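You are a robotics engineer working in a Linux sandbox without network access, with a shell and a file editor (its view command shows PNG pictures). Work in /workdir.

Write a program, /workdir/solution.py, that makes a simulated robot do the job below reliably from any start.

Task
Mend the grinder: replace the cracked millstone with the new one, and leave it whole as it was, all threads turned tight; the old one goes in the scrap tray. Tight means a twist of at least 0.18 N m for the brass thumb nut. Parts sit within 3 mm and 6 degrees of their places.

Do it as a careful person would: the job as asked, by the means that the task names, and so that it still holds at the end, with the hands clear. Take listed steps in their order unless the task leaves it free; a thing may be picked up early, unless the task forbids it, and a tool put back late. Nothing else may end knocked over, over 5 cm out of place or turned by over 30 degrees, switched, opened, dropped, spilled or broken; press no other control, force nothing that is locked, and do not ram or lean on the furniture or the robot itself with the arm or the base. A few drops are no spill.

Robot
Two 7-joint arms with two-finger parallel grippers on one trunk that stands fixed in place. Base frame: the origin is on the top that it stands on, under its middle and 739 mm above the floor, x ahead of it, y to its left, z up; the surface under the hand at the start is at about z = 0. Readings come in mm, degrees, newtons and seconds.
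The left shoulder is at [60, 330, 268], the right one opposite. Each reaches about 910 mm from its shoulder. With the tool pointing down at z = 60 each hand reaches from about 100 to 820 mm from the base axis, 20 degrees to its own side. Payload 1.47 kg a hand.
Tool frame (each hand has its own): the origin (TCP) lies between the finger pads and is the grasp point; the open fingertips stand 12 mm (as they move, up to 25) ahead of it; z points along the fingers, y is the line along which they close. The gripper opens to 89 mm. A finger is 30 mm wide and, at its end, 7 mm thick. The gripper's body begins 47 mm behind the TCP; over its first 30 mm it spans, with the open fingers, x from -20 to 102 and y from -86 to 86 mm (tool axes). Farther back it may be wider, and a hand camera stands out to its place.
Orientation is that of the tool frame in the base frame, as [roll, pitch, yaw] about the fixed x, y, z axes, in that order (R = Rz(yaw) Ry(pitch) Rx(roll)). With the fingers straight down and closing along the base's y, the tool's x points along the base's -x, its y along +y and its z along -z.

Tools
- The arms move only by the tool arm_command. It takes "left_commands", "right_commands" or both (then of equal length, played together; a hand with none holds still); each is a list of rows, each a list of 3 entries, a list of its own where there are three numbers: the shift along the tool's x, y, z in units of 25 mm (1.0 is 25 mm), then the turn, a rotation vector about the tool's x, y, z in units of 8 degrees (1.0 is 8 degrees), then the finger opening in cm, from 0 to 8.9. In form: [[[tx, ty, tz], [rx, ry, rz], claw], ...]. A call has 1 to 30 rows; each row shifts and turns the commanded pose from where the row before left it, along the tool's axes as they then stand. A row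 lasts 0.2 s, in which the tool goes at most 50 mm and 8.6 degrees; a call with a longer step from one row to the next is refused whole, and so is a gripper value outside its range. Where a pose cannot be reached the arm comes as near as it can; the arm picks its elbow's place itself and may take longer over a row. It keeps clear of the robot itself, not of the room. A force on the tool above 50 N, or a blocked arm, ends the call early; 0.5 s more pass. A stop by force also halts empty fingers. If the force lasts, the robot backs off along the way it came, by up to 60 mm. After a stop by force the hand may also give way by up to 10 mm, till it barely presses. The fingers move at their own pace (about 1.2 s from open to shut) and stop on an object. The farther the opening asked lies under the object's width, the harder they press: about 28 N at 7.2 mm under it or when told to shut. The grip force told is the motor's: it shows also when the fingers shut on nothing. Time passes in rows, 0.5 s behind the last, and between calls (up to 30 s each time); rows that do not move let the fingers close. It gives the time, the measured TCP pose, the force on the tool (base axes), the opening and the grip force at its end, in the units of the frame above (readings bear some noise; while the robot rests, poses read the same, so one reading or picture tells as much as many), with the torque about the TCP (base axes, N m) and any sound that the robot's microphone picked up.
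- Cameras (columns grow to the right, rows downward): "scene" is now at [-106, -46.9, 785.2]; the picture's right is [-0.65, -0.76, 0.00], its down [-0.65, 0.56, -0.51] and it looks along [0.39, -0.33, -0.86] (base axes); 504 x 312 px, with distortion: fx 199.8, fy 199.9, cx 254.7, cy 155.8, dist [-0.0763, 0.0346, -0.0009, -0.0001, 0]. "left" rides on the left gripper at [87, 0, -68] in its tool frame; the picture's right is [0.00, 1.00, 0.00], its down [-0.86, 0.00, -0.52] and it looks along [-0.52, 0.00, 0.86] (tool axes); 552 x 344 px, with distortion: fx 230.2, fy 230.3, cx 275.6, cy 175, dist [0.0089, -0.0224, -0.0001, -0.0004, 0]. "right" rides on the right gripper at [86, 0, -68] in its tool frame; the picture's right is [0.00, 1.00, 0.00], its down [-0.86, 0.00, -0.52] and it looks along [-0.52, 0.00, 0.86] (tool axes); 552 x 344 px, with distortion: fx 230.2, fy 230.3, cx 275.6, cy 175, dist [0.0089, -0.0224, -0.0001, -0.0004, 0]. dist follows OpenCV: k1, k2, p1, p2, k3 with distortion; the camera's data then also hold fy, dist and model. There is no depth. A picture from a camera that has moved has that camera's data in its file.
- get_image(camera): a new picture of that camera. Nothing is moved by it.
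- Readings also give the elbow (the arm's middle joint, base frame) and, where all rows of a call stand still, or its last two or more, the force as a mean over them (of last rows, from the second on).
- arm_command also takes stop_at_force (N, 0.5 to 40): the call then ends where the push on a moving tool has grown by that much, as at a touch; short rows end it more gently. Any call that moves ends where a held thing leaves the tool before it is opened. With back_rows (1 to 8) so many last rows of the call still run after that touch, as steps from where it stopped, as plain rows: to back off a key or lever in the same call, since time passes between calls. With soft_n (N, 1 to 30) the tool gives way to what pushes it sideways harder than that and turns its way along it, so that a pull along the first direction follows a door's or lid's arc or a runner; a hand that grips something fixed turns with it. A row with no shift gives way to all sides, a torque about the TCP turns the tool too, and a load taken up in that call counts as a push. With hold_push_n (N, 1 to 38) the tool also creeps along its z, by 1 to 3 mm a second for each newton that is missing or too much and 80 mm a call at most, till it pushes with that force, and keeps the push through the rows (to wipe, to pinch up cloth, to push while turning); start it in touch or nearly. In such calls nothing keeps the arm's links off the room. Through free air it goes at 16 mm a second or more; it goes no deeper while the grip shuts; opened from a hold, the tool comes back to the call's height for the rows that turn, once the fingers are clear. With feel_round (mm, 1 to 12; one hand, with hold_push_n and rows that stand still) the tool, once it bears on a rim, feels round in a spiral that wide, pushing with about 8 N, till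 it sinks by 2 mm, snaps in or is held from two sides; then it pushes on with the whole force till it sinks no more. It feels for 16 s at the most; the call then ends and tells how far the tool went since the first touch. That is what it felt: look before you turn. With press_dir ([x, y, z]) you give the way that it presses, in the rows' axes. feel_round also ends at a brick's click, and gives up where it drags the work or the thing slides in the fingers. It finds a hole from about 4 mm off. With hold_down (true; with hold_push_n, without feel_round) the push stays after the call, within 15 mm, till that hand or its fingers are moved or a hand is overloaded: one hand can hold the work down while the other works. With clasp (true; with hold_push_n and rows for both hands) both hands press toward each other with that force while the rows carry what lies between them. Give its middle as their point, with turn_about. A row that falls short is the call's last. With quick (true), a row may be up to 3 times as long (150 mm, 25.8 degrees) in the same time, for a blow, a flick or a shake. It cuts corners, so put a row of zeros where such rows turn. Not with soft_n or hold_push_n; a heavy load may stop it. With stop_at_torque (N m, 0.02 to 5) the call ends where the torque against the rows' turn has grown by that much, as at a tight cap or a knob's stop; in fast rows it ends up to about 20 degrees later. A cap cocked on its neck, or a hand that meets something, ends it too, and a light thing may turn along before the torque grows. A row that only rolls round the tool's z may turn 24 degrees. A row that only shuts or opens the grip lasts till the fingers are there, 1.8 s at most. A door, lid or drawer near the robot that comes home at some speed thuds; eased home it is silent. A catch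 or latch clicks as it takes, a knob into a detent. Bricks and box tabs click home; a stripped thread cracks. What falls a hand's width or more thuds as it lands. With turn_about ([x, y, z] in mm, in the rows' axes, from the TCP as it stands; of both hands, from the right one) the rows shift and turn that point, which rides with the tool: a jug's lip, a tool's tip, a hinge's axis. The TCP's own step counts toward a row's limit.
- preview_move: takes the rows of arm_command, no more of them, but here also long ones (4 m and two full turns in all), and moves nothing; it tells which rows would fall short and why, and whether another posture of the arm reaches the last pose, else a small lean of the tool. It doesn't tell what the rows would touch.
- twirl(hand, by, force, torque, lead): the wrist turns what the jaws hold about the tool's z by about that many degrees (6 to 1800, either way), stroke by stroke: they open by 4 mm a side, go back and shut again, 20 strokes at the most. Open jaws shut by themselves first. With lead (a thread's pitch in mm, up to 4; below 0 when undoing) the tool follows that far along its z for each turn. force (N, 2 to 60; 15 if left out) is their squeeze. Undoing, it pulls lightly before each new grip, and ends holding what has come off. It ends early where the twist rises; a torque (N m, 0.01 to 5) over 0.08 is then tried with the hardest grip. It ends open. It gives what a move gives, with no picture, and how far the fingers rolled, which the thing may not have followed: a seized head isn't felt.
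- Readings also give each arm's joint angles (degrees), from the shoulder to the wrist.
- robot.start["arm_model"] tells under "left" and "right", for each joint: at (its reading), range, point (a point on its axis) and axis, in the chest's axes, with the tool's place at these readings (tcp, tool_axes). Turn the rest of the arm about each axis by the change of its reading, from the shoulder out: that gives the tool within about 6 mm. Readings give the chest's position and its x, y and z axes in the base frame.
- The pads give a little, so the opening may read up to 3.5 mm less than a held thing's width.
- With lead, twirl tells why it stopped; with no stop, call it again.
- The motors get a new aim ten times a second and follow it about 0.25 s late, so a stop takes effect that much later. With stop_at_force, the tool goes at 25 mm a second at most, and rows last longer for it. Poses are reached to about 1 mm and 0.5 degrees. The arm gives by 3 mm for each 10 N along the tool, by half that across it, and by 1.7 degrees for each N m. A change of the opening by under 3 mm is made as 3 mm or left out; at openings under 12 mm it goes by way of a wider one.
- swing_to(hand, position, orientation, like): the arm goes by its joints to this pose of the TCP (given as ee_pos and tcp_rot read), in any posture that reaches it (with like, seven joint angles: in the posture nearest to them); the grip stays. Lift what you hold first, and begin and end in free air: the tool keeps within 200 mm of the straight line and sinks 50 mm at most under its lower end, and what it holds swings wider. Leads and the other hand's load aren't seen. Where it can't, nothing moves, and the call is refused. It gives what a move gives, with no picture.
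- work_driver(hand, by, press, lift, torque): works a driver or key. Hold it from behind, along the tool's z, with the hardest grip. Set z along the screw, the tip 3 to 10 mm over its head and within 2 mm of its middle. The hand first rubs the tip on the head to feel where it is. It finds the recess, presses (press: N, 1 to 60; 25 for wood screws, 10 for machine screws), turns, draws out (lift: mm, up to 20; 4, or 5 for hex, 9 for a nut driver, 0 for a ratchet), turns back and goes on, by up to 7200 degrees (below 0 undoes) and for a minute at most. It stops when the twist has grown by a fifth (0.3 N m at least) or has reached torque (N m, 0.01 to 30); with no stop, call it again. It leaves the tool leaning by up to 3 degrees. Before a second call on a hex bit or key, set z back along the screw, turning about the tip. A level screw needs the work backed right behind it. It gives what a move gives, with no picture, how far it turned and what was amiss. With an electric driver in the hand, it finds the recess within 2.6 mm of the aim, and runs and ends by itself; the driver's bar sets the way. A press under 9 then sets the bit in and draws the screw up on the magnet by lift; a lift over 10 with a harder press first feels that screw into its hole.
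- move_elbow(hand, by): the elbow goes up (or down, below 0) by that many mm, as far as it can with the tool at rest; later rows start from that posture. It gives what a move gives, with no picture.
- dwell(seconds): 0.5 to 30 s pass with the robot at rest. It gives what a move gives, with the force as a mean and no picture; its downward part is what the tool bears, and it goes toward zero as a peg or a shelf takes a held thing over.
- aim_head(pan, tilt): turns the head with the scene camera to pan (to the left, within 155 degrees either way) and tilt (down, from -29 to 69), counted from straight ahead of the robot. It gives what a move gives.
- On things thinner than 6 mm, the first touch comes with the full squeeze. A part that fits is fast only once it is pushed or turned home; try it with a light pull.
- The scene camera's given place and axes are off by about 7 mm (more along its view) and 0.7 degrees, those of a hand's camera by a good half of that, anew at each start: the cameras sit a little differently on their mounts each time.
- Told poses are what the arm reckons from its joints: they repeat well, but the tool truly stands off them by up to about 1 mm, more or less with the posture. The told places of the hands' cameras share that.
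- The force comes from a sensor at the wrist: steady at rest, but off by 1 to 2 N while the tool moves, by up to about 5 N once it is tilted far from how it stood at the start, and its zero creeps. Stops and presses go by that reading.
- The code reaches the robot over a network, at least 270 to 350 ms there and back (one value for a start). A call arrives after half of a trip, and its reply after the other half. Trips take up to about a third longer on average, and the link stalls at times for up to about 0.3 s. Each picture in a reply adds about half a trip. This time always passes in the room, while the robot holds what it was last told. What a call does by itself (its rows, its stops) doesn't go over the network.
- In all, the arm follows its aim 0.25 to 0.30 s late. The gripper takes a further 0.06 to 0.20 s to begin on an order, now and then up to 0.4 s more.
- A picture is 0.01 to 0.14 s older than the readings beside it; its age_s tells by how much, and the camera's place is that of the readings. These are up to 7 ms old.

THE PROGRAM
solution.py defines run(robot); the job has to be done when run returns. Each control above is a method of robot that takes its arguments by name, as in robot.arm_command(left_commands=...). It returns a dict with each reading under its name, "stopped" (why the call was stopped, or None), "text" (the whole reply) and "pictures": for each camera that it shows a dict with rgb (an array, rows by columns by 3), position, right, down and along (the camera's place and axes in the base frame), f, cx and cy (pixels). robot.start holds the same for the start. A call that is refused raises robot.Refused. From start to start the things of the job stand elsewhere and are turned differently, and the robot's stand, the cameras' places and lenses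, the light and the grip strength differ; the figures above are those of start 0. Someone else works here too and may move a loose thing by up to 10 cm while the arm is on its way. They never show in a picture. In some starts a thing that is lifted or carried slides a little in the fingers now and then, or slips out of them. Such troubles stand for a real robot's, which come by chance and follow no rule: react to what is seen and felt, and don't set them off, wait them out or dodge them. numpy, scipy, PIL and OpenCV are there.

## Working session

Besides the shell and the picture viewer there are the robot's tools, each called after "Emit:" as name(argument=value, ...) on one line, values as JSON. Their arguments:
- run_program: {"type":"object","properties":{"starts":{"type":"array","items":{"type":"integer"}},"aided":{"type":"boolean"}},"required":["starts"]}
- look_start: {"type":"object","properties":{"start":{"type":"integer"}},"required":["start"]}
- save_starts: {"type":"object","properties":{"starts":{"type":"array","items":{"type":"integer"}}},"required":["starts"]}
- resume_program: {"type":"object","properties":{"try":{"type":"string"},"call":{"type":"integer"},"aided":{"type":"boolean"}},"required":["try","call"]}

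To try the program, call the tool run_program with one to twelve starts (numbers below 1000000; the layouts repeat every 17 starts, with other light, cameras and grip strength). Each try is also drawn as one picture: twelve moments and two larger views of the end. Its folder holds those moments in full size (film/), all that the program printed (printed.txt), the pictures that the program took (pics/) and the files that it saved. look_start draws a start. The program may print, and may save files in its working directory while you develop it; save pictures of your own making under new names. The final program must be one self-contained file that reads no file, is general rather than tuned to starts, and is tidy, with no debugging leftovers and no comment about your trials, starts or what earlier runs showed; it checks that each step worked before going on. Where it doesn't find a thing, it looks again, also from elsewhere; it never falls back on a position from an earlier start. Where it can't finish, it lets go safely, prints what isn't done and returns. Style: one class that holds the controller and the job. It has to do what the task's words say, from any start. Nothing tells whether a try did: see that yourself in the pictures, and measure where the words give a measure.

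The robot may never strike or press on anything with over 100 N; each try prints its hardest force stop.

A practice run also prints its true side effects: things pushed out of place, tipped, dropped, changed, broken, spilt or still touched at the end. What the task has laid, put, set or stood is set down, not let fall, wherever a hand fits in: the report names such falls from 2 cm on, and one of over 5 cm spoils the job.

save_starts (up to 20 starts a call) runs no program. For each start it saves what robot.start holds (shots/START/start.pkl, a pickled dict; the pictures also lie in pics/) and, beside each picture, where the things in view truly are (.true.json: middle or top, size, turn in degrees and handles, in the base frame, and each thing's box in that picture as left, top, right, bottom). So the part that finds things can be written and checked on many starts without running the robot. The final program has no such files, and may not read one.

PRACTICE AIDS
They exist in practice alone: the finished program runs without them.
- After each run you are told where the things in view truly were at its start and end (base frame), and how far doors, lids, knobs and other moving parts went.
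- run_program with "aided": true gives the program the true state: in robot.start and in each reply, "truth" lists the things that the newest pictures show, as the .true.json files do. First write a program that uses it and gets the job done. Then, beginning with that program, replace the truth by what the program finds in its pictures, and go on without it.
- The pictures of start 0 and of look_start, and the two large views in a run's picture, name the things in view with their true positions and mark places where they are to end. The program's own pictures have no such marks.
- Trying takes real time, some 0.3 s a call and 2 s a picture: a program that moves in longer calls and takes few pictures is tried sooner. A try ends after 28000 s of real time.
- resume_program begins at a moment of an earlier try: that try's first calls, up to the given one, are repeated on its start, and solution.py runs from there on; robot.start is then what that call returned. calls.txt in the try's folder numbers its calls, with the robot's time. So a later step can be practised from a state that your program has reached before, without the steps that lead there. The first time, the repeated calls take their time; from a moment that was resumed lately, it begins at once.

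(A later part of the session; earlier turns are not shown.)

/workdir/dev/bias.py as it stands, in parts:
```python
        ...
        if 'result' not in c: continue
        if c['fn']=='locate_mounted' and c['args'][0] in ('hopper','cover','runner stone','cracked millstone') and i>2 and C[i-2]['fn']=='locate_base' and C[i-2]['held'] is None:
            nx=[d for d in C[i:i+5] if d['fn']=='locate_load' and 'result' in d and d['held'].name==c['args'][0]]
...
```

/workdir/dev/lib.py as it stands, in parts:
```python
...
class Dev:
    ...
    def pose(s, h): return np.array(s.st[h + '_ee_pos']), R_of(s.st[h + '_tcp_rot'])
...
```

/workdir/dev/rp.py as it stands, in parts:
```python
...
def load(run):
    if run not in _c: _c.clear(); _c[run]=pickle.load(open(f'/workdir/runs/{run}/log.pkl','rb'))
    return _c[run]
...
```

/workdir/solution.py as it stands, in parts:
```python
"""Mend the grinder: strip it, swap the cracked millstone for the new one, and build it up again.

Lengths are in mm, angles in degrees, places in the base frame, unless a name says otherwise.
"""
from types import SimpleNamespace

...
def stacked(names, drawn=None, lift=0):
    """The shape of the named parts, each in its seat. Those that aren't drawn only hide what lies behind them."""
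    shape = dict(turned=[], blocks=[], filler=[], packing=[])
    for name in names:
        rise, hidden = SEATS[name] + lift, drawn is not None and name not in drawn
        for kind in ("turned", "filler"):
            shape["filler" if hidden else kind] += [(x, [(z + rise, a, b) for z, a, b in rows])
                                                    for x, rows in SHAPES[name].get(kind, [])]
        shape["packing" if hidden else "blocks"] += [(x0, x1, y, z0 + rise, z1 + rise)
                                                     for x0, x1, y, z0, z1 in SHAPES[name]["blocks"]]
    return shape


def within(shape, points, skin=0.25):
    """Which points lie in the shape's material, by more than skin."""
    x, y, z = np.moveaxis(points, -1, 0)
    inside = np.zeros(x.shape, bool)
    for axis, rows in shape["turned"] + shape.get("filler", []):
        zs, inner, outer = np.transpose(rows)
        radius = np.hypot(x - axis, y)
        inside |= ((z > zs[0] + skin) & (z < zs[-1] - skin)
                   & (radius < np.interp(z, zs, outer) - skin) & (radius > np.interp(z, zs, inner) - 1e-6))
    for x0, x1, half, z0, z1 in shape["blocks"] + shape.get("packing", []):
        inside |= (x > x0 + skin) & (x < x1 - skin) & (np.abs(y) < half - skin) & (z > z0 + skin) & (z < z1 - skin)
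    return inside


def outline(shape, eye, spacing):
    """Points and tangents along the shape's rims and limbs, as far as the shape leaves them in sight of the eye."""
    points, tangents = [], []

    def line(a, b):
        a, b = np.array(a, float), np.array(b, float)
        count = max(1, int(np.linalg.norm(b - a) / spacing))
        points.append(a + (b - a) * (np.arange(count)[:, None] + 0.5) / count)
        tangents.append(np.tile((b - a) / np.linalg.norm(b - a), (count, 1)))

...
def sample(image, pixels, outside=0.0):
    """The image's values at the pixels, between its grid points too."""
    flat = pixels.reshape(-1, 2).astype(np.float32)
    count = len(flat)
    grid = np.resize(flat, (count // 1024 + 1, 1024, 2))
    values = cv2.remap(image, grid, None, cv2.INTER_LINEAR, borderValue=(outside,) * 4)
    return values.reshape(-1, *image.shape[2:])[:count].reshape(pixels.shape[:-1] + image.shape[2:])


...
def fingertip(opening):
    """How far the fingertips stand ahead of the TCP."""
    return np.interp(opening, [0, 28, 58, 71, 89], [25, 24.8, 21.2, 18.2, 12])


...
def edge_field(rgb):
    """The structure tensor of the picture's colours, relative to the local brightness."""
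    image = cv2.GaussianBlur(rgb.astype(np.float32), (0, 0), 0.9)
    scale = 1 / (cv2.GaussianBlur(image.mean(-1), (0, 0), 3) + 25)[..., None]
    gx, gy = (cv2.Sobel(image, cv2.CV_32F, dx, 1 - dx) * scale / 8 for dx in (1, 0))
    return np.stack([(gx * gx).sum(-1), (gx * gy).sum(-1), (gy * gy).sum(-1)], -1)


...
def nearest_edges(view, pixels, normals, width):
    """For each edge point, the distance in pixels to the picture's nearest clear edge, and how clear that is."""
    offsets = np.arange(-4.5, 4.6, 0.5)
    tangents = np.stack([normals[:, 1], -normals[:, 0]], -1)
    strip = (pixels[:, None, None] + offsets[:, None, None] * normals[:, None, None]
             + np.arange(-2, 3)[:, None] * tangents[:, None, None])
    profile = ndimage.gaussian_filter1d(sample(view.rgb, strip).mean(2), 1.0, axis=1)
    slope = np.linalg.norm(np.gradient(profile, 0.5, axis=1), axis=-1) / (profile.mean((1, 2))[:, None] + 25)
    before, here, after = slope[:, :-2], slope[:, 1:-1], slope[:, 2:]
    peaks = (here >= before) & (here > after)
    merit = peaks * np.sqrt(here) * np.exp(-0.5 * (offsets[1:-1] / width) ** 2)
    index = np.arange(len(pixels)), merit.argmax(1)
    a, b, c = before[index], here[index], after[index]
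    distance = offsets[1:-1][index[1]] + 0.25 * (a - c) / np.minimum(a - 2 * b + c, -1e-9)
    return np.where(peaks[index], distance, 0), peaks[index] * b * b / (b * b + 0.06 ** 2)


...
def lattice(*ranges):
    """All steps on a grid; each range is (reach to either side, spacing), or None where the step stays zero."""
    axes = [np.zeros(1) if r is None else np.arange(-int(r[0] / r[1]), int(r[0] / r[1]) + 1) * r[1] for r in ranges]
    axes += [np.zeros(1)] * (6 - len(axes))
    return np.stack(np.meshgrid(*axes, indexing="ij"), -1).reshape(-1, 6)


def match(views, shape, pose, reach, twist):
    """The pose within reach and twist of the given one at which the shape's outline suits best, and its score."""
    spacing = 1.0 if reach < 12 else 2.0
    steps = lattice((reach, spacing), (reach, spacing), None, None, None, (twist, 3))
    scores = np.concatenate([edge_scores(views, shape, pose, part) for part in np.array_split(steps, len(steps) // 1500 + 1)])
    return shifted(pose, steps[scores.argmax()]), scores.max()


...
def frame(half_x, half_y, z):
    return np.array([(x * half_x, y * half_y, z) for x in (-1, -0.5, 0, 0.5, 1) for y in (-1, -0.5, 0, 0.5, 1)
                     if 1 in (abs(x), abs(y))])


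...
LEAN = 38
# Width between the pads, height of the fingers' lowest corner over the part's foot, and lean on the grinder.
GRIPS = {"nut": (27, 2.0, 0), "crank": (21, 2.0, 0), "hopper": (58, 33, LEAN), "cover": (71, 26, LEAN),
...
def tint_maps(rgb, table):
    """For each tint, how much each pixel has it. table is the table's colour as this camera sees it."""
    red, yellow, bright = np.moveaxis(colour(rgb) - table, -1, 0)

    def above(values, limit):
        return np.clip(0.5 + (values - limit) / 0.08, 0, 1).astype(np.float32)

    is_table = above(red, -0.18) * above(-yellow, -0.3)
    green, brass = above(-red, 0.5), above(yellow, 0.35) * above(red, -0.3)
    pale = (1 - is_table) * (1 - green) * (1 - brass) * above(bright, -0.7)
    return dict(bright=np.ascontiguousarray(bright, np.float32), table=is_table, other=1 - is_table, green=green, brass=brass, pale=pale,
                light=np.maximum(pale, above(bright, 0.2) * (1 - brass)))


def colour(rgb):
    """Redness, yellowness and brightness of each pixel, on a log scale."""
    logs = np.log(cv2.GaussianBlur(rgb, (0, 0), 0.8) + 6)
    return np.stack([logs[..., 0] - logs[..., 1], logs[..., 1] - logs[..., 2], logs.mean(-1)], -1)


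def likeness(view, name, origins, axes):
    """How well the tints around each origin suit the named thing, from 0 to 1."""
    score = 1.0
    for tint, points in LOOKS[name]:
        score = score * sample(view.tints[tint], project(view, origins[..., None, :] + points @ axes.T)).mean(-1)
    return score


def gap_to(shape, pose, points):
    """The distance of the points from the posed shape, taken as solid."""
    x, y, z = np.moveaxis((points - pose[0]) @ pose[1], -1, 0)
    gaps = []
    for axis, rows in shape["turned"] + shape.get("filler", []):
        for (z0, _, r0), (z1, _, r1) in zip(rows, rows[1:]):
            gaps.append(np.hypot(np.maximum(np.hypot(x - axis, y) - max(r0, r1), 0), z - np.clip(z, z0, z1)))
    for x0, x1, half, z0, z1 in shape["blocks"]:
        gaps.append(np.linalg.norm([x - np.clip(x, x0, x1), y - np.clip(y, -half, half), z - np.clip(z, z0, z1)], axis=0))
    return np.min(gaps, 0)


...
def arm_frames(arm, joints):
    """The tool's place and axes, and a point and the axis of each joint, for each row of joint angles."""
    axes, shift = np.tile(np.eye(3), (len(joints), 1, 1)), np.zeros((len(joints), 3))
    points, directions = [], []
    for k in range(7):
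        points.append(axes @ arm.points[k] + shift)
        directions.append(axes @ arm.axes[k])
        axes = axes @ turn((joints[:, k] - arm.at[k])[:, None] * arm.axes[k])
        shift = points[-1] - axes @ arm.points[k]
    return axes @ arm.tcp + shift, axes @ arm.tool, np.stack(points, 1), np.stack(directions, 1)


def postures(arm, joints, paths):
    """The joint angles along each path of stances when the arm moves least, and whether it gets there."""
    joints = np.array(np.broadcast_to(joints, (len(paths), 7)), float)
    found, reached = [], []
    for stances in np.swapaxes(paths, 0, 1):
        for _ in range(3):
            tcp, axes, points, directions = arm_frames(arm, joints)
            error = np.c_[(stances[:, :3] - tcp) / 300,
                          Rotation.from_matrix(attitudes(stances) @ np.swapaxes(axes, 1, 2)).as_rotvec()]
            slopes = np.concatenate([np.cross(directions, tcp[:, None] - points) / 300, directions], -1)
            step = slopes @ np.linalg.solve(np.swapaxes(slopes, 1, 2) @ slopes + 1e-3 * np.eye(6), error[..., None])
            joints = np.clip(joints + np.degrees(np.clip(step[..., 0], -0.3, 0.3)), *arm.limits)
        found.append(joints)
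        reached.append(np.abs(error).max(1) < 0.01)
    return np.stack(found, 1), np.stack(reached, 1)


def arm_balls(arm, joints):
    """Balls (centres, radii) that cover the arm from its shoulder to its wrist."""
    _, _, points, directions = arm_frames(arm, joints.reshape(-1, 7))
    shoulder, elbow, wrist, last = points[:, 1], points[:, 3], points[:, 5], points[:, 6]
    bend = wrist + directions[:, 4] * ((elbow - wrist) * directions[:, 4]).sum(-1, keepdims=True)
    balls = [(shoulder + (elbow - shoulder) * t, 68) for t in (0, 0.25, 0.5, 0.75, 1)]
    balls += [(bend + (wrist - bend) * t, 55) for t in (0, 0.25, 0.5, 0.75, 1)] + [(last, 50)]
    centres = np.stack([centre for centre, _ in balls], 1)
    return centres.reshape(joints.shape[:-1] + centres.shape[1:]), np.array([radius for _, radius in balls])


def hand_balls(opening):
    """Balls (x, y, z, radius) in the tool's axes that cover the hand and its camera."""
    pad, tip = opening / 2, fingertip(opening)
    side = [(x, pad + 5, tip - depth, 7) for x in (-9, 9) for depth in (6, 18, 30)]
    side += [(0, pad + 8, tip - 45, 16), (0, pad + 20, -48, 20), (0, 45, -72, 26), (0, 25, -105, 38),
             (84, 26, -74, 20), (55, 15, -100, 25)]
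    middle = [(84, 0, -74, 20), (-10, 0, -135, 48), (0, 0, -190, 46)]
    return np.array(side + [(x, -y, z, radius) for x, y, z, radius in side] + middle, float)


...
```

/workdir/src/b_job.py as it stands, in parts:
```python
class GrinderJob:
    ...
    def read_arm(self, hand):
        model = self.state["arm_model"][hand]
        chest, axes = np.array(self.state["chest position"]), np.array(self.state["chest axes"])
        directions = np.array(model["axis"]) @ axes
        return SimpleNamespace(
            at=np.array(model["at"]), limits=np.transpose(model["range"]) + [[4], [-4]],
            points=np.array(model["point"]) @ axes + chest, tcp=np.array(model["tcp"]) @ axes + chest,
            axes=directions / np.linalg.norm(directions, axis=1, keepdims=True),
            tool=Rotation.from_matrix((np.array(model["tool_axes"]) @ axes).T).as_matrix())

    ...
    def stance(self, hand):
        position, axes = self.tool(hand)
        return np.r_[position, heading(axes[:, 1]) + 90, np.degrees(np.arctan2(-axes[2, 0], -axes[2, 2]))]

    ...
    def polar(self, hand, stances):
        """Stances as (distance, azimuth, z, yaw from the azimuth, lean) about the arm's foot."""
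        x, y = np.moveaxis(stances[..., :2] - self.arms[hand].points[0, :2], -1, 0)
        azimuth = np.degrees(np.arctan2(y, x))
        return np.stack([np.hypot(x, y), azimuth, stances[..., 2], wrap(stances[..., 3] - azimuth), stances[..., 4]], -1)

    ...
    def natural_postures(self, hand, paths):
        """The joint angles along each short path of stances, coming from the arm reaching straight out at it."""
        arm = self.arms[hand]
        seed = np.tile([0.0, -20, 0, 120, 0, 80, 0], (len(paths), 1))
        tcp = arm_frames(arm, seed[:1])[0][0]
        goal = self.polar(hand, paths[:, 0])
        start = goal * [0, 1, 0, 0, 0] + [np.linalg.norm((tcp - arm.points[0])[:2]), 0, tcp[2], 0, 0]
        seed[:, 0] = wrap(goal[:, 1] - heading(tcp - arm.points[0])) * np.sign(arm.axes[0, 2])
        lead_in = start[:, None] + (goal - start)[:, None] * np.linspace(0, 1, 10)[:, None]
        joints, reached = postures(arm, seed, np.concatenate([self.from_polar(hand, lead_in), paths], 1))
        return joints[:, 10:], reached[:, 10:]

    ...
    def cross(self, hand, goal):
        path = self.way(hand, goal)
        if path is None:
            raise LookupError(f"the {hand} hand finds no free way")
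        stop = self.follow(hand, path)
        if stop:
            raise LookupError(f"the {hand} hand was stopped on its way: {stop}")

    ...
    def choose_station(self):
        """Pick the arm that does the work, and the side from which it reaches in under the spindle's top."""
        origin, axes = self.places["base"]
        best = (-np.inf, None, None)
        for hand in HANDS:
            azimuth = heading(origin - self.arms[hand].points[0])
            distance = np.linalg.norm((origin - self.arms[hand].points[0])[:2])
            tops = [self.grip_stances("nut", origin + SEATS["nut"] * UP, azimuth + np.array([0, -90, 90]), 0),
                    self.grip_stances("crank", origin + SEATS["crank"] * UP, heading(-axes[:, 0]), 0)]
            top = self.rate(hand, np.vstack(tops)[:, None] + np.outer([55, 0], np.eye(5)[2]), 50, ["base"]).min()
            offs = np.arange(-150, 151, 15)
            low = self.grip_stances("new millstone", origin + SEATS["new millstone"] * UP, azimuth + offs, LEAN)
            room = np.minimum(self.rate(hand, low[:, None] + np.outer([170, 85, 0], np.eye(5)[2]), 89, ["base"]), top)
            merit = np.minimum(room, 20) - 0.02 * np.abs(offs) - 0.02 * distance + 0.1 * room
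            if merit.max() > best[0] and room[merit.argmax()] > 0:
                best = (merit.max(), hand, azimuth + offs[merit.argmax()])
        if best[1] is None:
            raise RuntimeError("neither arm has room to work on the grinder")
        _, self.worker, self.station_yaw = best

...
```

View /workdir/view/b.png

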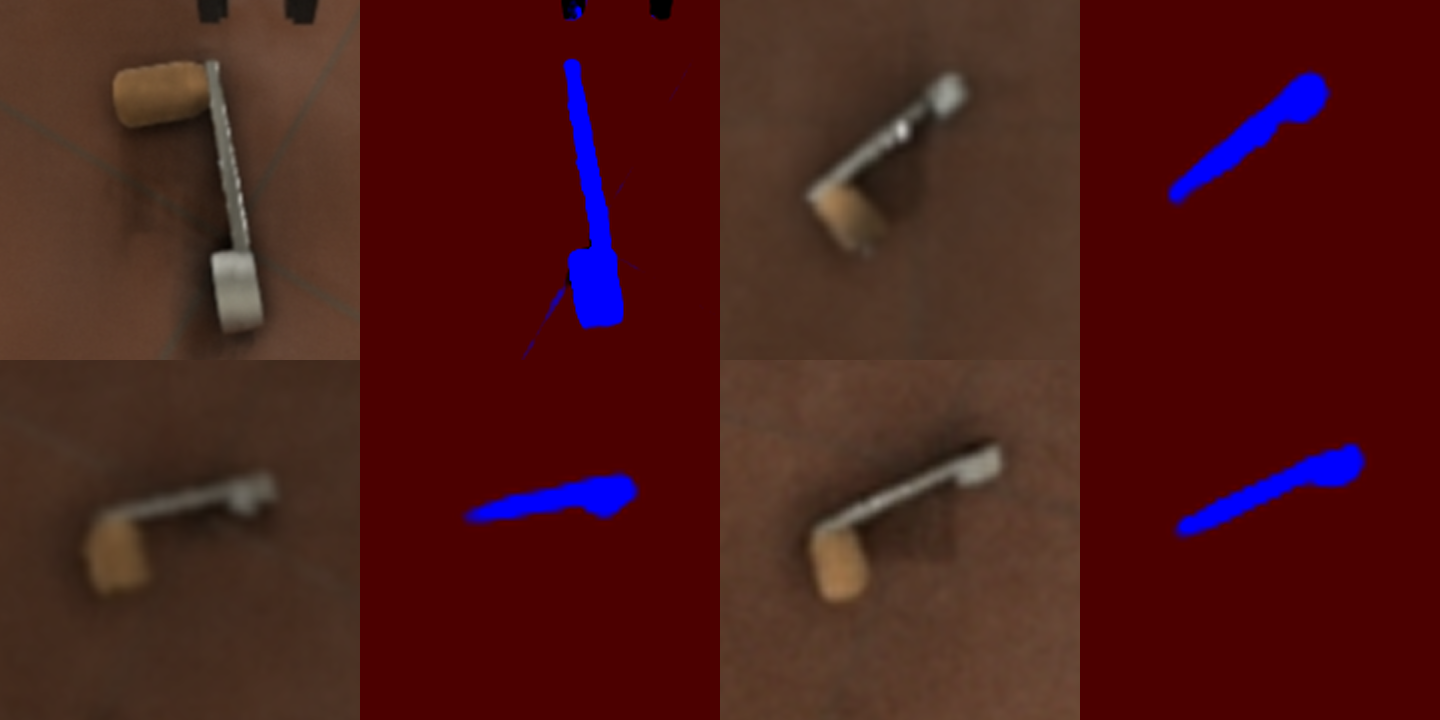

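```bash
cd /workdir && cat > src/a_head.py <<'E'
"""Mend the grinder: strip it, swap the cracked millstone for the new one, and build it up again.

Lengths are in mm and angles in degrees. A pose is (origin, axes) in the base frame. A stance is a pose of the tool
as (x, y, z, yaw of the camera's side, lean toward that side). A step is a shift and a rotation vector in one row.
"""
from itertools import product
from types import SimpleNamespace

import cv2
import numpy as np
from scipy import ndimage
from scipy.spatial.transform import Rotation

# ---------------------------------------------------------------------- the job's things

OLD, NEW, RUNNER = "cracked millstone", "new millstone", "runner stone"
STRIPPING = ("nut", "crank", "hopper", "cover", RUNNER, OLD)
BUILDING = (NEW, RUNNER, "cover", "hopper", "crank", "nut")

# Shapes stand on their origin. A turned piece is (x of its axis, rows of (z, inner radius, outer radius)), rounded
# between its first and last row; a block is (x from, x to, half its width, z from, z to). A filler is a turned piece
# and a packing is a block that only hides things.
STONE = dict(turned=[(0, [(0.5, 6.5, 28.7), (18, 6.5, 28.7)])])
SHAPES = {
    "base": dict(turned=[(0, [(73, 36.3, 42.3), (91, 36.3, 42.3)]), (0, [(85, 0, 5.5), (199, 0, 5.5)]),
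                         (0, [(209.5, 0, 2.7), (218, 0, 2.7)])],
                 blocks=[(-70, 70, 70, 0, 16), (-4, 4, 4, 199, 209.5)],
                 filler=[(0, [(16, 0, 50), (24, 0, 50), (50, 0, 24), (73, 0, 24), (73.1, 0, 37), (85, 0, 37)])]),
    OLD: STONE, NEW: STONE, RUNNER: STONE,
    "cover": dict(turned=[(0, [(0, 32, 35.3), (39, 32, 35.3), (43.5, 30, 33.5), (46, 0, 19.6)]),
                          (0, [(46, 16, 19.6), (62, 16.5, 19.6)])]),
    "hopper": dict(turned=[(0, [(0, 13, 15.1), (7.5, 13, 15.1), (12, 14, 19.4), (28.4, 26, 29), (56, 26.6, 29)])]),
    "crank": dict(turned=[(0, [(0, 0, 11.3), (11.7, 0, 11.3)]),
                          (74, [(4, 0, 10.4), (32, 0, 11.3), (38, 0, 10.2), (41, 0, 3)])],
                  blocks=[(9, 80, 6.1, 0, 4), (-4.3, 4.3, 4.3, 11.6, 11.7)]),
    "nut": dict(turned=[(0, [(0, 0, 9.5), (5, 0, 9.5)]), (0, [(5, 3.1, 13.6), (16, 3.1, 13.6)])]),
    "tray": dict(blocks=[(-65, 65, 55, 0, 22)]),
}
GRINDER_BULK = dict(turned=[(0, [(0, 0, 60), (88, 0, 60)]), (0, [(88, 0, 14), (218, 0, 14)])])
SEATS = {"base": 0, OLD: 85, NEW: 85, RUNNER: 103, "cover": 85, "hopper": 135, "crank": 199, "nut": 211}
# Heights of a part's foot at which it can catch on its way down the spindle.
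LEDGES = {OLD: (209.5, 199), NEW: (209.5, 199), RUNNER: (209.5, 199), "cover": (91,), "hopper": (147,),
          "crank": (209.5,), "nut": ()}
SPINDLE_TOP = 218
CRANK_SAG = 6
TRAY_FLOOR = 4
# The turn after which a thing that isn't round looks the same again.
PERIODS = {"base": 90, "crank": 360, "tray": 180}
# The tilts at which a part can come to rest after a fall; at PROPPED it leans on the plinth or the tray.
PROPPED = 18
TILTS = {OLD: (0, PROPPED, 90), NEW: (0, PROPPED, 90), RUNNER: (0, PROPPED, 90), "cover": (0, PROPPED, 90, 180),
         "hopper": (0, 64, 90, 180), "crank": (0, 90, -90), "nut": (0, 90, 180)}

# ---------------------------------------------------------------------- how they are handled

LEAN = 38
LEANS = (0, 19, -19, LEAN, -LEAN, LEAN - 90)
# On the grinder: width between the pads, height of the fingers' lowest corner over the part's foot, and lean.
GRIPS = {OLD: (58, 9.5, LEAN), NEW: (58, 9.5, LEAN), RUNNER: (58, 4, LEAN), "cover": (71, 26, LEAN),
         "hopper": (58, 33, LEAN), "crank": (21, 2, 0), "nut": (27, 2, 0)}
# Elsewhere: the middle of a round piece that can be gripped from any side.
HANDLES = {OLD: (0, 0, 9), NEW: (0, 0, 9), RUNNER: (0, 0, 9), "cover": (0, 0, 24), "hopper": (0, 0, 43),
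           "crank": (74, 0, 26), "nut": (0, 0, 10.5)}
OVER_SPINDLE = 233
HOVER = 70
SNUG_TORQUE, TIGHT_TORQUE = 0.08, 0.26

# ---------------------------------------------------------------------- the robot

HANDS = ("left", "right")
ARM_FOOT = dict(turned=[(0, [(0, 0, 66), (15, 0, 66)]), (0, [(0, 0, 48), (270, 0, 48)])])
HAND_CAMERA = (np.array([86.5, 0, -68]), Rotation.from_euler("zy", [90, -31], degrees=True).as_matrix())
GRID_ORIGIN, GRID_SIZE, GRID_STEP = np.array([-500.0, -1100.0, 5.0]), (160, 220, 29), 10.0
UP, LEVEL = np.array([0.0, 0.0, 1.0]), np.eye(3)


# ---------------------------------------------------------------------- geometry

def turn(rotvec):
    return Rotation.from_rotvec(rotvec, degrees=True).as_matrix()


def wrap(angle):
    return (angle + 180) % 360 - 180


def heading(vector):
    return np.degrees(np.arctan2(vector[1], vector[0]))


def bearing(angle):
    return np.stack([np.cos(np.radians(angle)), np.sin(np.radians(angle)), 0.0 * angle], -1)


def apart(a, b):
    """The distance between points as seen from above."""
    return np.linalg.norm(a[..., :2] - b[..., :2], axis=-1)


def lifted(height):
    return np.multiply.outer(height, np.eye(5)[2])


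def upright(position, yaw=0.0):
    """The pose of a thing that stands level."""
    return np.array(position, float), turn(yaw * UP)


def tilt_of(pose):
    return np.degrees(np.arccos(np.clip(pose[1][2, 2], -1, 1)))


def compose(pose, inner):
    return pose[0] + pose[1] @ inner[0], pose[1] @ inner[1]


def invert(pose):
    return -pose[0] @ pose[1], pose[1].T


def placed(pose, points):
    return points @ pose[1].T + pose[0]


def shifted(pose, frame, step):
    """The pose after a step along and about the frame's axes."""
    return pose[0] + frame @ step[:3], turn(frame @ step[3:]) @ pose[1]


def lattice(*ranges):
    """All steps on a grid; each range is (reach to either side, spacing), or None where the step stays zero."""
    ticks = [np.zeros(1) if r is None else r[1] * np.arange(-int(r[0] / r[1]), int(r[0] / r[1]) + 1) for r in ranges]
    ticks += [np.zeros(1)] * (6 - len(ticks))
    return np.stack(np.meshgrid(*ticks, indexing="ij"), -1).reshape(-1, 6)


def ring(radius, z, count=8):
    return radius * bearing(np.arange(count) * 360 / count) + z * UP


def border(half_x, half_y, z):
    ticks = (-1, -0.5, 0, 0.5, 1)
    return np.array([(x * half_x, y * half_y, z) for x in ticks for y in ticks if 1 in (abs(x), abs(y))])


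def stacked(names, drawn=None, lift=0):
    """The shape of the named parts, each in its seat. Those that aren't drawn only hide what lies behind them."""
    shape = dict(turned=[], blocks=[], filler=[], packing=[])
    for name in names:
        rise, hidden = SEATS[name] + lift, drawn is not None and name not in drawn
        for kind in ("turned", "filler"):
            shape["filler" if hidden else kind] += [(x, [(z + rise, inner, outer) for z, inner, outer in rows])
                                                    for x, rows in SHAPES[name].get(kind, [])]
        shape["packing" if hidden else "blocks"] += [(x0, x1, half, z0 + rise, z1 + rise)
                                                     for x0, x1, half, z0, z1 in SHAPES[name].get("blocks", [])]
    return shape


def hull(shape):
    """Points all round the shape."""
    return np.vstack([ring(outer, z, 12) + [x, 0, 0] for x, rows in shape.get("turned", []) for z, _, outer in rows]
                     + [border((x1 - x0) / 2, half, z1) + [(x0 + x1) / 2, 0, 0]
                        for x0, x1, half, _, z1 in shape.get("blocks", [])])


def resting(name, middle, yaw, tilt):
    """The pose of a thing that rests at this tilt with its body over the middle. The crank tilts about its bar."""
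    if not tilt:
        return upright(middle, yaw)
    axes = turn(yaw * UP) @ turn(tilt * LEVEL[int(name != "crank")])
    points = hull(SHAPES[name])
    half = 6 if name == "crank" else points[:, 2].max() / 2
    return middle - half * axes[:, 2] * [1, 1, 0] - (points @ axes[2]).min() * UP, axes


def within(shape, points, skin=0.25):
    """Which points lie in the shape's material, by more than skin."""
    x, y, z = np.moveaxis(points, -1, 0)
    inside = np.zeros(x.shape, bool)
    for axis, rows in shape.get("turned", []) + shape.get("filler", []):
        zs, inner, outer = np.transpose(rows)
        radius = np.hypot(x - axis, y)
        inside |= ((z > zs[0] + skin) & (z < zs[-1] - skin)
                   & (radius < np.interp(z, zs, outer) - skin) & (radius > np.interp(z, zs, inner) - 1e-6))
    for x0, x1, half, z0, z1 in shape.get("blocks", []) + shape.get("packing", []):
        inside |= (x > x0 + skin) & (x < x1 - skin) & (np.abs(y) < half - skin) & (z > z0 + skin) & (z < z1 - skin)
    return inside


def gap_to(shape, pose, points):
    """The distance of the points from the posed shape, taken as solid."""
    x, y, z = np.moveaxis((points - pose[0]) @ pose[1], -1, 0)
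    gaps = []
    for axis, rows in shape.get("turned", []):
        radius = np.hypot(x - axis, y)
        for (z0, _, r0), (z1, _, r1) in zip(rows, rows[1:]):
            gaps.append(np.hypot(np.maximum(radius - max(r0, r1), 0), z - np.clip(z, z0, z1)))
    for x0, x1, half, z0, z1 in shape.get("blocks", []):
        gaps.append(np.hypot(np.hypot(x - np.clip(x, x0, x1), y - np.clip(y, -half, half)), z - np.clip(z, z0, z1)))
    return np.min(gaps, 0)


# ---------------------------------------------------------------------- hand and arm

def fingertip(opening):
    """How far the fingertips stand ahead of the TCP."""
    return np.interp(opening, [0, 28, 58, 71, 89], [25, 24.8, 21.2, 18.2, 12])


def finger_depth(opening, lean):
    """How far the fingers' lowest corner lies under the TCP."""
    return fingertip(opening) * np.cos(np.radians(lean)) + 15 * np.abs(np.sin(np.radians(lean)))


def finger_shape(opening):
    """The fingers' edges as the hand's camera sees them, in the tool's axes."""
    pad, tip = opening / 2 + 0.3, fingertip(opening) - 0.7
    lines = np.array([[(-15, pad, tip - 33), (-15, pad, tip - 2)], [(-13, pad, tip), (11, pad, tip)],
                      [(15, pad + 1.7, tip - 0.6), (15, pad + 5.8, tip - 0.6)],
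                      [(15, pad + 7.3, tip - 2), (15, pad + 7.3, tip - 12)]])
    return dict(lines=[*lines, *(lines * [1, -1, 1])])


def hand_balls(opening):
    """Balls (x, y, z, radius) in the tool's axes that cover the hand and its camera."""
    pad, tip = opening / 2, fingertip(opening)
    side = [(x, pad + 4, tip - depth, 6) for x in (-10, 0, 10) for depth in (5, 17, 29)]
    side += [(0, pad + 8, tip - 45, 16), (0, pad + 20, -48, 20), (0, 45, -72, 26), (0, 25, -105, 38),
             (84, 26, -74, 20), (55, 15, -100, 25)]
    middle = [(84, 0, -74, 20), (-10, 0, -135, 48), (0, 0, -190, 46)]
    return np.array(side + [(x, -y, z, radius) for x, y, z, radius in side] + middle, float)


def wide(name):
    """The opening with which the fingers go round a part."""
    return min(GRIPS[name][0] + 20, 89)


def attitudes(stances):
    """The tool's axes at each stance."""
    out, lean = bearing(stances[..., 3]), np.radians(stances[..., 4:])
    return np.stack([np.cos(lean) * out - np.sin(lean) * UP, np.cross(out, UP),
                     -np.sin(lean) * out - np.cos(lean) * UP], -1)


def tool_pose(stance):
    return stance[:3], attitudes(stance)


def mounting_stances(name, origin, yaws):
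    """The stances that grip a part standing level at the origin as it is gripped on the grinder."""
    width, corner, lean = GRIPS[name]
    return np.array([np.r_[origin + (corner + finger_depth(width, lean)) * UP, yaw, lean] for yaw in yaws])


def handle_stances(name, pose, yaws, leans):
    """The stances that grip a part by its round piece, however it lies."""
    width, middle = GRIPS[name][0], placed(pose, np.array(HANDLES[name]))
    floor = placed(pose, hull(SHAPES[name]))[:, 2].min()
    sin, cos = np.sin(np.radians(leans)), np.cos(np.radians(leans))
    back = np.sign(leans) * np.maximum(fingertip(width) * np.abs(sin) - 15 * cos, 0)
    height = np.maximum(middle[2] + (fingertip(width) - 14) * cos, floor + 2.5 + finger_depth(width, leans))
    return np.c_[(middle + back[:, None] * bearing(yaws))[:, :2], height, yaws, leans]


def carried(stance, before, after):
    """The stance that goes with a thing after it has shifted on the table and turned about the vertical."""
    origin, axes = compose(after, invert(before))
    return np.r_[(origin + axes @ stance[:3])[:2], stance[2], stance[3] + heading(axes[:, 0]), stance[4]]


def read_arm(readings, hand):
    """The arm's model in the base frame."""
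    model = readings["arm_model"][hand]
    chest, axes = np.array(readings["chest position"]), np.array(readings["chest axes"])
    points, directions = np.array(model["point"]) @ axes + chest, np.array(model["axis"]) @ axes
    return SimpleNamespace(
        at=np.array(model["at"]), limits=np.transpose(model["range"]) + [[4], [-4]], points=points,
        foot=points[0] * [1, 1, 0], tcp=np.array(model["tcp"]) @ axes + chest,
        axes=directions / np.linalg.norm(directions, axis=1, keepdims=True),
        tool=Rotation.from_matrix((np.array(model["tool_axes"]) @ axes).T).as_matrix())


def to_polar(arm, stances):
    """Stances as (distance, azimuth, z, yaw from the azimuth, lean) about the arm's foot."""
    x, y, z, yaw, lean = np.moveaxis(stances - np.r_[arm.foot, 0, 0], -1, 0)
    return np.stack([np.hypot(x, y), heading((x, y)), z, wrap(yaw - heading((x, y))), lean], -1)


def from_polar(arm, polar):
    distance, azimuth, z, yaw, lean = np.moveaxis(polar, -1, 0)
    x, y, _ = np.moveaxis(arm.foot + distance[..., None] * bearing(azimuth), -1, 0)
    return np.stack([x, y, z, yaw + azimuth, lean], -1)


def arm_frames(arm, joints):
    """The tool's place and axes, and a point and the axis of each joint, for each row of joint angles."""
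    axes, shift = np.tile(LEVEL, (len(joints), 1, 1)), np.zeros((len(joints), 3))
    turns = turn(((joints - arm.at)[..., None] * arm.axes).reshape(-1, 3)).reshape(-1, 7, 3, 3)
    points, directions = [], []
    for k in range(7):
        points.append(axes @ arm.points[k] + shift)
        directions.append(axes @ arm.axes[k])
        axes = axes @ turns[:, k]
        shift = points[-1] - axes @ arm.points[k]
    return axes @ arm.tcp + shift, axes @ arm.tool, np.stack(points, 1), np.stack(directions, 1)


def postures(arm, joints, paths):
    """The joint angles along each path of stances when the arm moves least, and whether it gets there."""
    joints = np.array(np.broadcast_to(joints, (len(paths), 7)), float)
    found, reached = [], []
    for stances in np.swapaxes(paths, 0, 1):
        aims = attitudes(stances)
        for _ in range(3):
            tcp, axes, points, directions = arm_frames(arm, joints)
            twist = np.cross(axes, aims, axis=1).sum(2) / 2
            error = np.c_[(stances[:, :3] - tcp) / 300, twist]
            slopes = np.concatenate([np.cross(directions, tcp[:, None] - points) / 300, directions], -1)
            step = slopes @ np.linalg.solve(np.swapaxes(slopes, 1, 2) @ slopes + 1e-3 * np.eye(6), error[..., None])
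            joints = np.clip(joints + np.degrees(np.clip(step[..., 0], -0.3, 0.3)), *arm.limits)
        found.append(joints)
        reached.append((np.abs(error).max(1) < 0.01) & ((axes * aims).sum((1, 2)) > 2))
    return np.stack(found, 1), np.stack(reached, 1)


def natural_postures(arm, paths):
    """The joint angles along each short path of stances, coming from the arm reaching straight out at it."""
    seed = np.tile([0.0, -20, 0, 120, 0, 80, 0], (len(paths), 1))
    tcp = arm_frames(arm, seed[:1])[0][0]
    goal = to_polar(arm, paths[:, 0])
    start = goal * [0, 1, 0, 0, 0] + [apart(tcp, arm.foot), 0, tcp[2], 0, 0]
    seed[:, 0] = wrap(goal[:, 1] - heading(tcp - arm.foot)) * np.sign(arm.axes[0, 2])
    lead_in = start[:, None] + (goal - start)[:, None] * np.linspace(0, 1, 10)[:, None]
    joints, reached = postures(arm, seed, np.concatenate([from_polar(arm, lead_in), paths], 1))
    return joints[:, 10:], reached[:, 10:]


def ease(arm, joints):
    """How far the postures keep from the joints' ends and from a stretched arm or wrist, on the scale of a gap."""
    travel = np.minimum(joints - arm.limits[0], arm.limits[1] - joints).min(-1)
    strain = np.maximum(60 - joints[..., 3], 0) + np.maximum(25 - np.abs(joints[..., 5]), 0)
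    return np.minimum(4 * travel + 5, 40 - 1.5 * strain)


def arm_balls(arm, joints):
    """Balls (centres, radii) that cover the arm from its shoulder to its wrist."""
    _, _, points, directions = arm_frames(arm, joints.reshape(-1, 7))
    shoulder, elbow, wrist, last = points[:, 1], points[:, 3], points[:, 5], points[:, 6]
    bend = wrist + directions[:, 4] * ((elbow - wrist) * directions[:, 4]).sum(-1, keepdims=True)
    balls = [(shoulder + (elbow - shoulder) * t, 68) for t in (0, 0.25, 0.5, 0.75, 1)]
    balls += [(bend + (wrist - bend) * t, 55) for t in (0, 0.25, 0.5, 0.75, 1)] + [(last, 50)]
    centres = np.stack([centre for centre, _ in balls], 1)
    return centres.reshape(joints.shape[:-1] + centres.shape[1:]), np.array([radius for _, radius in balls])


def arc(start, end, floor, bulge, timing, steep, pace):
    """Polar stances from start to end: up to the floor's height, round the arm's foot, and down again."""
    change, (step, angle) = end - start, pace
    length = np.linalg.norm([abs(change[0]) + 3 * abs(bulge), np.radians(change[1]) * max(start[0], end[0]),
                             steep * change[2] * 2 / 3])
    swivel = np.hypot(change[1] + change[3], change[4]) * (1 if timing == 1 else 1.5)
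    t = np.linspace(0, 1, int(max(length / step, swivel / angle)) + 2)
    climb = t ** steep if change[2] < 0 else 1 - (1 - t) ** steep
    late = t ** timing if timing >= 1 else 1 - (1 - t) ** (1 / timing)
    level = start + change * np.c_[t, t, climb, late, late] + np.outer(np.sin(np.pi * t), [bulge, 0, 0, 0, 0])
    level[:, 2] = np.maximum(level[:, 2], floor)
    up, down = (np.linspace(a, b, int(np.ceil(abs(a[2] - b[2]) / step)) + 1)
                for a, b in ((start, level[0]), (level[-1], end)))
    return np.vstack([up, level[1:-1], down])


# ---------------------------------------------------------------------- pictures: outlines and edges

def outline(shape, eye, spacing):
    """Points and tangents along the shape's rims and limbs, as far as the shape leaves them in sight of the eye."""
    points, tangents, lines = [], [], list(shape.get("lines", []))
    for axis, rows in shape.get("turned", []):
        centre = np.array([axis, 0.0, 0.0])
        off = eye - centre
        faces = [(z1 - z0, r0 - r1) for (z0, _, r0), (z1, _, r1) in zip(rows, rows[1:])]
        mouth = rows[0] if eye[2] < rows[0][0] else rows[-1]
        for k, (z, radius) in enumerate([(z, outer) for z, _, outer in rows] + [mouth[:2]] * (mouth[1] > 0)):
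            spokes = ring(1, 0, max(12, int(2 * np.pi * radius / spacing)))
            if 0 < k < len(faces):
                below, above = ((spokes @ off - radius) * out + (eye[2] - z) * up > 0 for out, up in faces[k - 1:k + 1])
                spokes = spokes[below != above]
            points.append(centre + radius * spokes + z * UP)
            tangents.append(np.cross(UP, spokes))
        for (z0, _, r0), (z1, _, r1) in zip(rows, rows[1:]):
            cosine = (r0 + (r1 - r0) * (eye[2] - z0) / (z1 - z0)) / max(np.hypot(*off[:2]), 1e-6)
            for side in (-1, 1) if abs(cosine) < 1 else ():
                spoke = bearing(heading(off) + side * np.degrees(np.arccos(cosine)))
                lines.append((centre + r0 * spoke + z0 * UP, centre + r1 * spoke + z1 * UP))
    for x0, x1, half, z0, z1 in shape.get("blocks", []):
        corners = [(x0, -half), (x1, -half), (x1, half), (x0, half)]
        lines += [((*a, z), (*b, z)) for a, b in zip(corners, corners[1:] + corners[:1]) for z in (z0, z1)]
    for a, b in np.array(lines, float).reshape(-1, 2, 3):
        count = max(1, int(np.linalg.norm(b - a) / spacing))
        points.append(a + (b - a) * (np.arange(count)[:, None] + 0.5) / count)
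        tangents.append(np.tile((b - a) / np.linalg.norm(b - a), (count, 1)))
    points, tangents = np.vstack(points), np.vstack(tangents)
    rays = (eye - points) / np.linalg.norm(eye - points, axis=1, keepdims=True)
    reach = np.r_[np.arange(1.5, 60, 1.5), np.arange(60, 240, 3.0)]
    clear = ~within(shape, points[:, None] + reach[:, None] * rays[:, None]).any(1)
    return points[clear], tangents[clear]


def project(view, points):
    """The pixels of points in the base frame."""
    local = (points - view.eye[0]) @ view.eye[1]
    depth = np.maximum(local[..., 2], 1e-3)
    x, y = np.clip(local[..., 0] / depth, -2, 2), np.clip(local[..., 1] / depth, -2, 2)
    k1, k2, p1, p2, k3 = view.dist
    r2 = x * x + y * y
    radial = 1 + r2 * (k1 + r2 * (k2 + r2 * k3))
    return np.stack([view.f * (x * radial + 2 * p1 * x * y + p2 * (r2 + 2 * x * x)) + view.cx,
                     view.fy * (y * radial + p1 * (r2 + 2 * y * y) + 2 * p2 * x * y) + view.cy], -1)


def sample(image, pixels, outside=0.0):
    """The image's values at the pixels, between its grid points too."""
    flat = pixels.reshape(-1, 2).astype(np.float32)
    grid = np.resize(flat, (len(flat) // 1024 + 1, 1024, 2))
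    values = cv2.remap(image, grid, None, cv2.INTER_LINEAR, borderValue=(outside,) * 4)
    return values.reshape(-1, *image.shape[2:])[:len(flat)].reshape(pixels.shape[:-1] + image.shape[2:])


def in_sight(view, shape, pose, spacing):
    """The outline of the posed shape, in its own axes, that lies in the picture and not behind fingers or load."""
    eye = view.eye[0]
    points, tangents = outline(shape, (eye - pose[0]) @ pose[1], spacing)
    pixels = project(view, placed(pose, points))
    keep = (pixels > 5).all(1) & (pixels < np.array(view.rgb.shape[1::-1]) - 6).all(1)
    if view.tool and "lines" not in shape:
        rays = placed(pose, points) - eye
        length = np.linalg.norm(rays, axis=1, keepdims=True)
        along = eye + np.minimum(np.linspace(50, 170, 41), length)[..., None] * (rays / length)[:, None]
        if view.load and view.load[0] is not shape:
            keep &= gap_to(*view.load, along).min(1) > 2
        x, y, z = np.moveaxis(placed(invert(view.tool), along), -1, 0)
        depth, side = fingertip(view.opening) - z, np.abs(y) - view.opening / 2
        keep &= ~((np.abs(x) < 17) & (depth > -2) & (side > -0.5) & (side < 10 + 0.25 * depth)).any(1)
    return points[keep], tangents[keep]


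def across(view, points, tangents):
    """The pixels of edge points, the directions across the edge there, and the edge's length in the picture."""
    pixels = project(view, points)
    along = project(view, points + 0.5 * tangents) - pixels
    length = np.linalg.norm(along, axis=-1, keepdims=True) + 1e-9
    return pixels, along[..., ::-1] * [-1, 1] / length, length[..., 0]


def edge_field(rgb):
    """The structure tensor of the picture's colours, relative to the local brightness."""
    image = cv2.GaussianBlur(rgb, (0, 0), 0.9)
    scale = 1 / (cv2.GaussianBlur(image.mean(-1), (0, 0), 3) + 25)[..., None]
    gx, gy = (cv2.Sobel(image, cv2.CV_32F, dx, 1 - dx) * scale / 8 for dx in (1, 0))
    return np.stack([(gx * gx).sum(-1), (gx * gy).sum(-1), (gy * gy).sum(-1)], -1)


def search(view, shape, pose, frame, steps, costs=(0,) * 6):
    """The step from the pose that lays most of the shape's outline on the picture's edges, and that share."""
    points, tangents = in_sight(view, shape, pose, 5.0)
    if len(points) < 6:
        return np.zeros(6), 0.0
    scores = []
    for part in np.array_split(steps, len(steps) // 1500 + 1):
        turns = np.swapaxes(turn(part[:, 3:] @ frame.T) @ pose[1], 1, 2)
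        pixels, normals, _ = across(view, points @ turns + (pose[0] + part[:, :3] @ frame.T)[:, None], tangents @ turns)
        xx, xy, yy = np.moveaxis(sample(view.edges, pixels), -1, 0)
        square = xx * normals[..., 0] ** 2 + 2 * xy * normals[..., 0] * normals[..., 1] + yy * normals[..., 1] ** 2
        strength = np.sqrt(np.abs(square)) - np.sqrt(np.abs(xx + yy - square))
        scores.append(np.tanh(np.maximum(strength, 0) / 0.06).mean(1))
    scores = np.concatenate(scores) - np.abs(steps) @ costs
    return steps[scores.argmax()], scores.max()


def match(view, shape, pose, reach, twist=0):
    """The pose within reach and twist of the given one at which the shape's outline suits best, and its score."""
    spacing = 1.0 if reach < 12 else 2.0
    steps = lattice((reach, spacing), (reach, spacing), None, None, None, (twist, 3))
    step, score = search(view, shape, pose, LEVEL, steps)
    return shifted(pose, LEVEL, step), score


def nearest_edges(view, pixels, normals, width):
    """For each edge point, the distance in pixels to the picture's nearest clear edge, and how clear that is."""
    offsets = np.arange(-4.5, 4.6, 0.5)
    strip = (pixels[:, None, None] + offsets[:, None, None] * normals[:, None, None]
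             + np.arange(-2, 3)[:, None] * (normals[:, ::-1] * [1, -1])[:, None, None])
    profile = ndimage.gaussian_filter1d(sample(view.rgb, strip).mean(2), 1.0, axis=1)
    slope = np.linalg.norm(np.gradient(profile, 0.5, axis=1), axis=-1) / (profile.mean((1, 2))[:, None] + 25)
    before, here, after = slope[:, :-2], slope[:, 1:-1], slope[:, 2:]
    peaks = (here >= before) & (here > after)
    merit = peaks * np.sqrt(here) * np.exp(-0.5 * (offsets[1:-1] / width) ** 2)
    index = np.arange(len(pixels)), merit.argmax(1)
    a, b, c = before[index], here[index], after[index]
    distance = offsets[1:-1][index[1]] + 0.25 * (a - c) / np.minimum(a - 2 * b + c, -1e-9)
    return np.where(peaks[index], distance, 0), peaks[index] * b * b / (b * b + 0.06 ** 2)


def fit(view, shape, pose, frame, slack, start=(0,) * 6):
    """Lay the shape's outline on the picture's edges; gives the pose and the share of the outline that lies on them.

    slack tells how far the pose may give along and about the frame's axes, and start is a first step from it.
    """
    free, state, support = np.flatnonzero(slack), np.array(start, float), 0.0
    stiffness = np.array(slack, float)[free] ** -2
    for width in (2.5, 2.0, 1.5, 1.2, 1.0, 1.0):
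        guess = shifted(pose, frame, state)
        points, tangents = in_sight(view, shape, guess, 2.0)
        if len(points) < 6:
            return guess, 0.0
        pixels, normals, length = across(view, placed(guess, points), tangents @ guess[1].T)
        gaps, clarity = nearest_edges(view, pixels, normals, width)
        clarity *= np.minimum(length, 1)
        nudged = [project(view, placed(shifted(pose, frame, state + 0.01 * np.eye(6)[k]), points)) for k in free]
        slopes = ((nudged - pixels) * normals).sum(-1).T / 0.01
        step = np.zeros(len(free))
        for _ in range(8):
            weights = clarity / (1 + ((gaps - slopes @ step) / (0.45 * width)) ** 2) ** 2
            step = np.linalg.solve(slopes.T * weights @ slopes + np.diag(stiffness),
                                   slopes.T @ (weights * gaps) - state[free] * stiffness)
        state[free] += step
        support = np.mean((np.abs(gaps - slopes @ step) < 0.8) * (clarity > 0.12))
    return shifted(pose, frame, state), support


# ---------------------------------------------------------------------- pictures: tints

# What a thing looks like from afar: groups of points in its own axes, each with the tint that shows there.
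STONE_LOOK = [("pale", ring(17, 18)), ("table", ring(41, 9, 12))]
LOOKS = {
    "base": [("green", np.vstack([ring(38, 88), ring(42, 25)])), ("other", border(58, 58, 16))],
    OLD: [("light", ring(17, 18))], NEW: STONE_LOOK, RUNNER: STONE_LOOK,
    "cover": [("green", ring(26, 44)), ("table", ring(56, 25, 12))],
    "hopper": [("brass", ring(20, 50)), ("table", ring(48, 30, 12))],
    "crank": [("pale", np.array([(-6, 0, 12), (7, 0, 12), (22, 0, 4), (34, 0, 4), (46, 0, 4)])),
              ("table", np.array([(x, y, 2) for x in (0, 20, 40) for y in (-20, 20)] + [(-22, 0, 6)]))],
    "nut": [("brass", ring(8, 16)), ("table", ring(27, 8, 12))],
    "tray": [("pale", np.vstack([border(50, 40, 8), ring(18, 4)])), ("table", border(80, 70, 10))],
}


def colour(rgb):
    """Redness, yellowness and brightness of each pixel, on a log scale."""
    logs = np.log(cv2.GaussianBlur(rgb, (0, 0), 0.8) + 6)
    return np.stack([logs[..., 0] - logs[..., 1], logs[..., 1] - logs[..., 2], logs.mean(-1)], -1)


def tint_maps(rgb, table):
    """For each tint, how much each pixel has it. table is the table's colour as this camera sees it."""
    red, yellow, bright = np.moveaxis(colour(rgb) - table, -1, 0)

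    def above(values, limit):
        return np.clip(0.5 + (values - limit) / 0.08, 0, 1).astype(np.float32)

    is_table = above(red, -0.18) * above(-yellow, -0.3)
    green, brass = above(-red, 0.5), above(yellow, 0.35) * above(red, -0.3)
    pale = (1 - is_table) * (1 - green) * (1 - brass) * above(bright, -0.7)
    return dict(bright=np.ascontiguousarray(bright, np.float32), table=is_table, other=1 - is_table, green=green,
                brass=brass, pale=pale, light=np.maximum(pale, above(bright, 0.2) * (1 - brass)))


def likeness(view, name, origins, yaw):
    """How well the tints around each origin suit the named thing, from 0 to 1."""
    return np.prod([sample(view.tints[tint], project(view, origins[:, None] + points @ turn(yaw * UP).T)).mean(-1)
                    for tint, points in LOOKS[name]], 0)
E
python - <<'E'
exec(open('/workdir/src/a_head.py').read())
print(HAND_CAMERA[1].T.round(3)); print(attitudes(np.array([0,0,0,30,38.])).round(2))
E
```

```text
[[ 0.     1.     0.   ]
 [-0.857  0.    -0.515]
 [-0.515  0.     0.857]]
[[ 0.68  0.5  -0.53]
 [ 0.39 -0.87 -0.31]
 [-0.62  0.   -0.79]]
```

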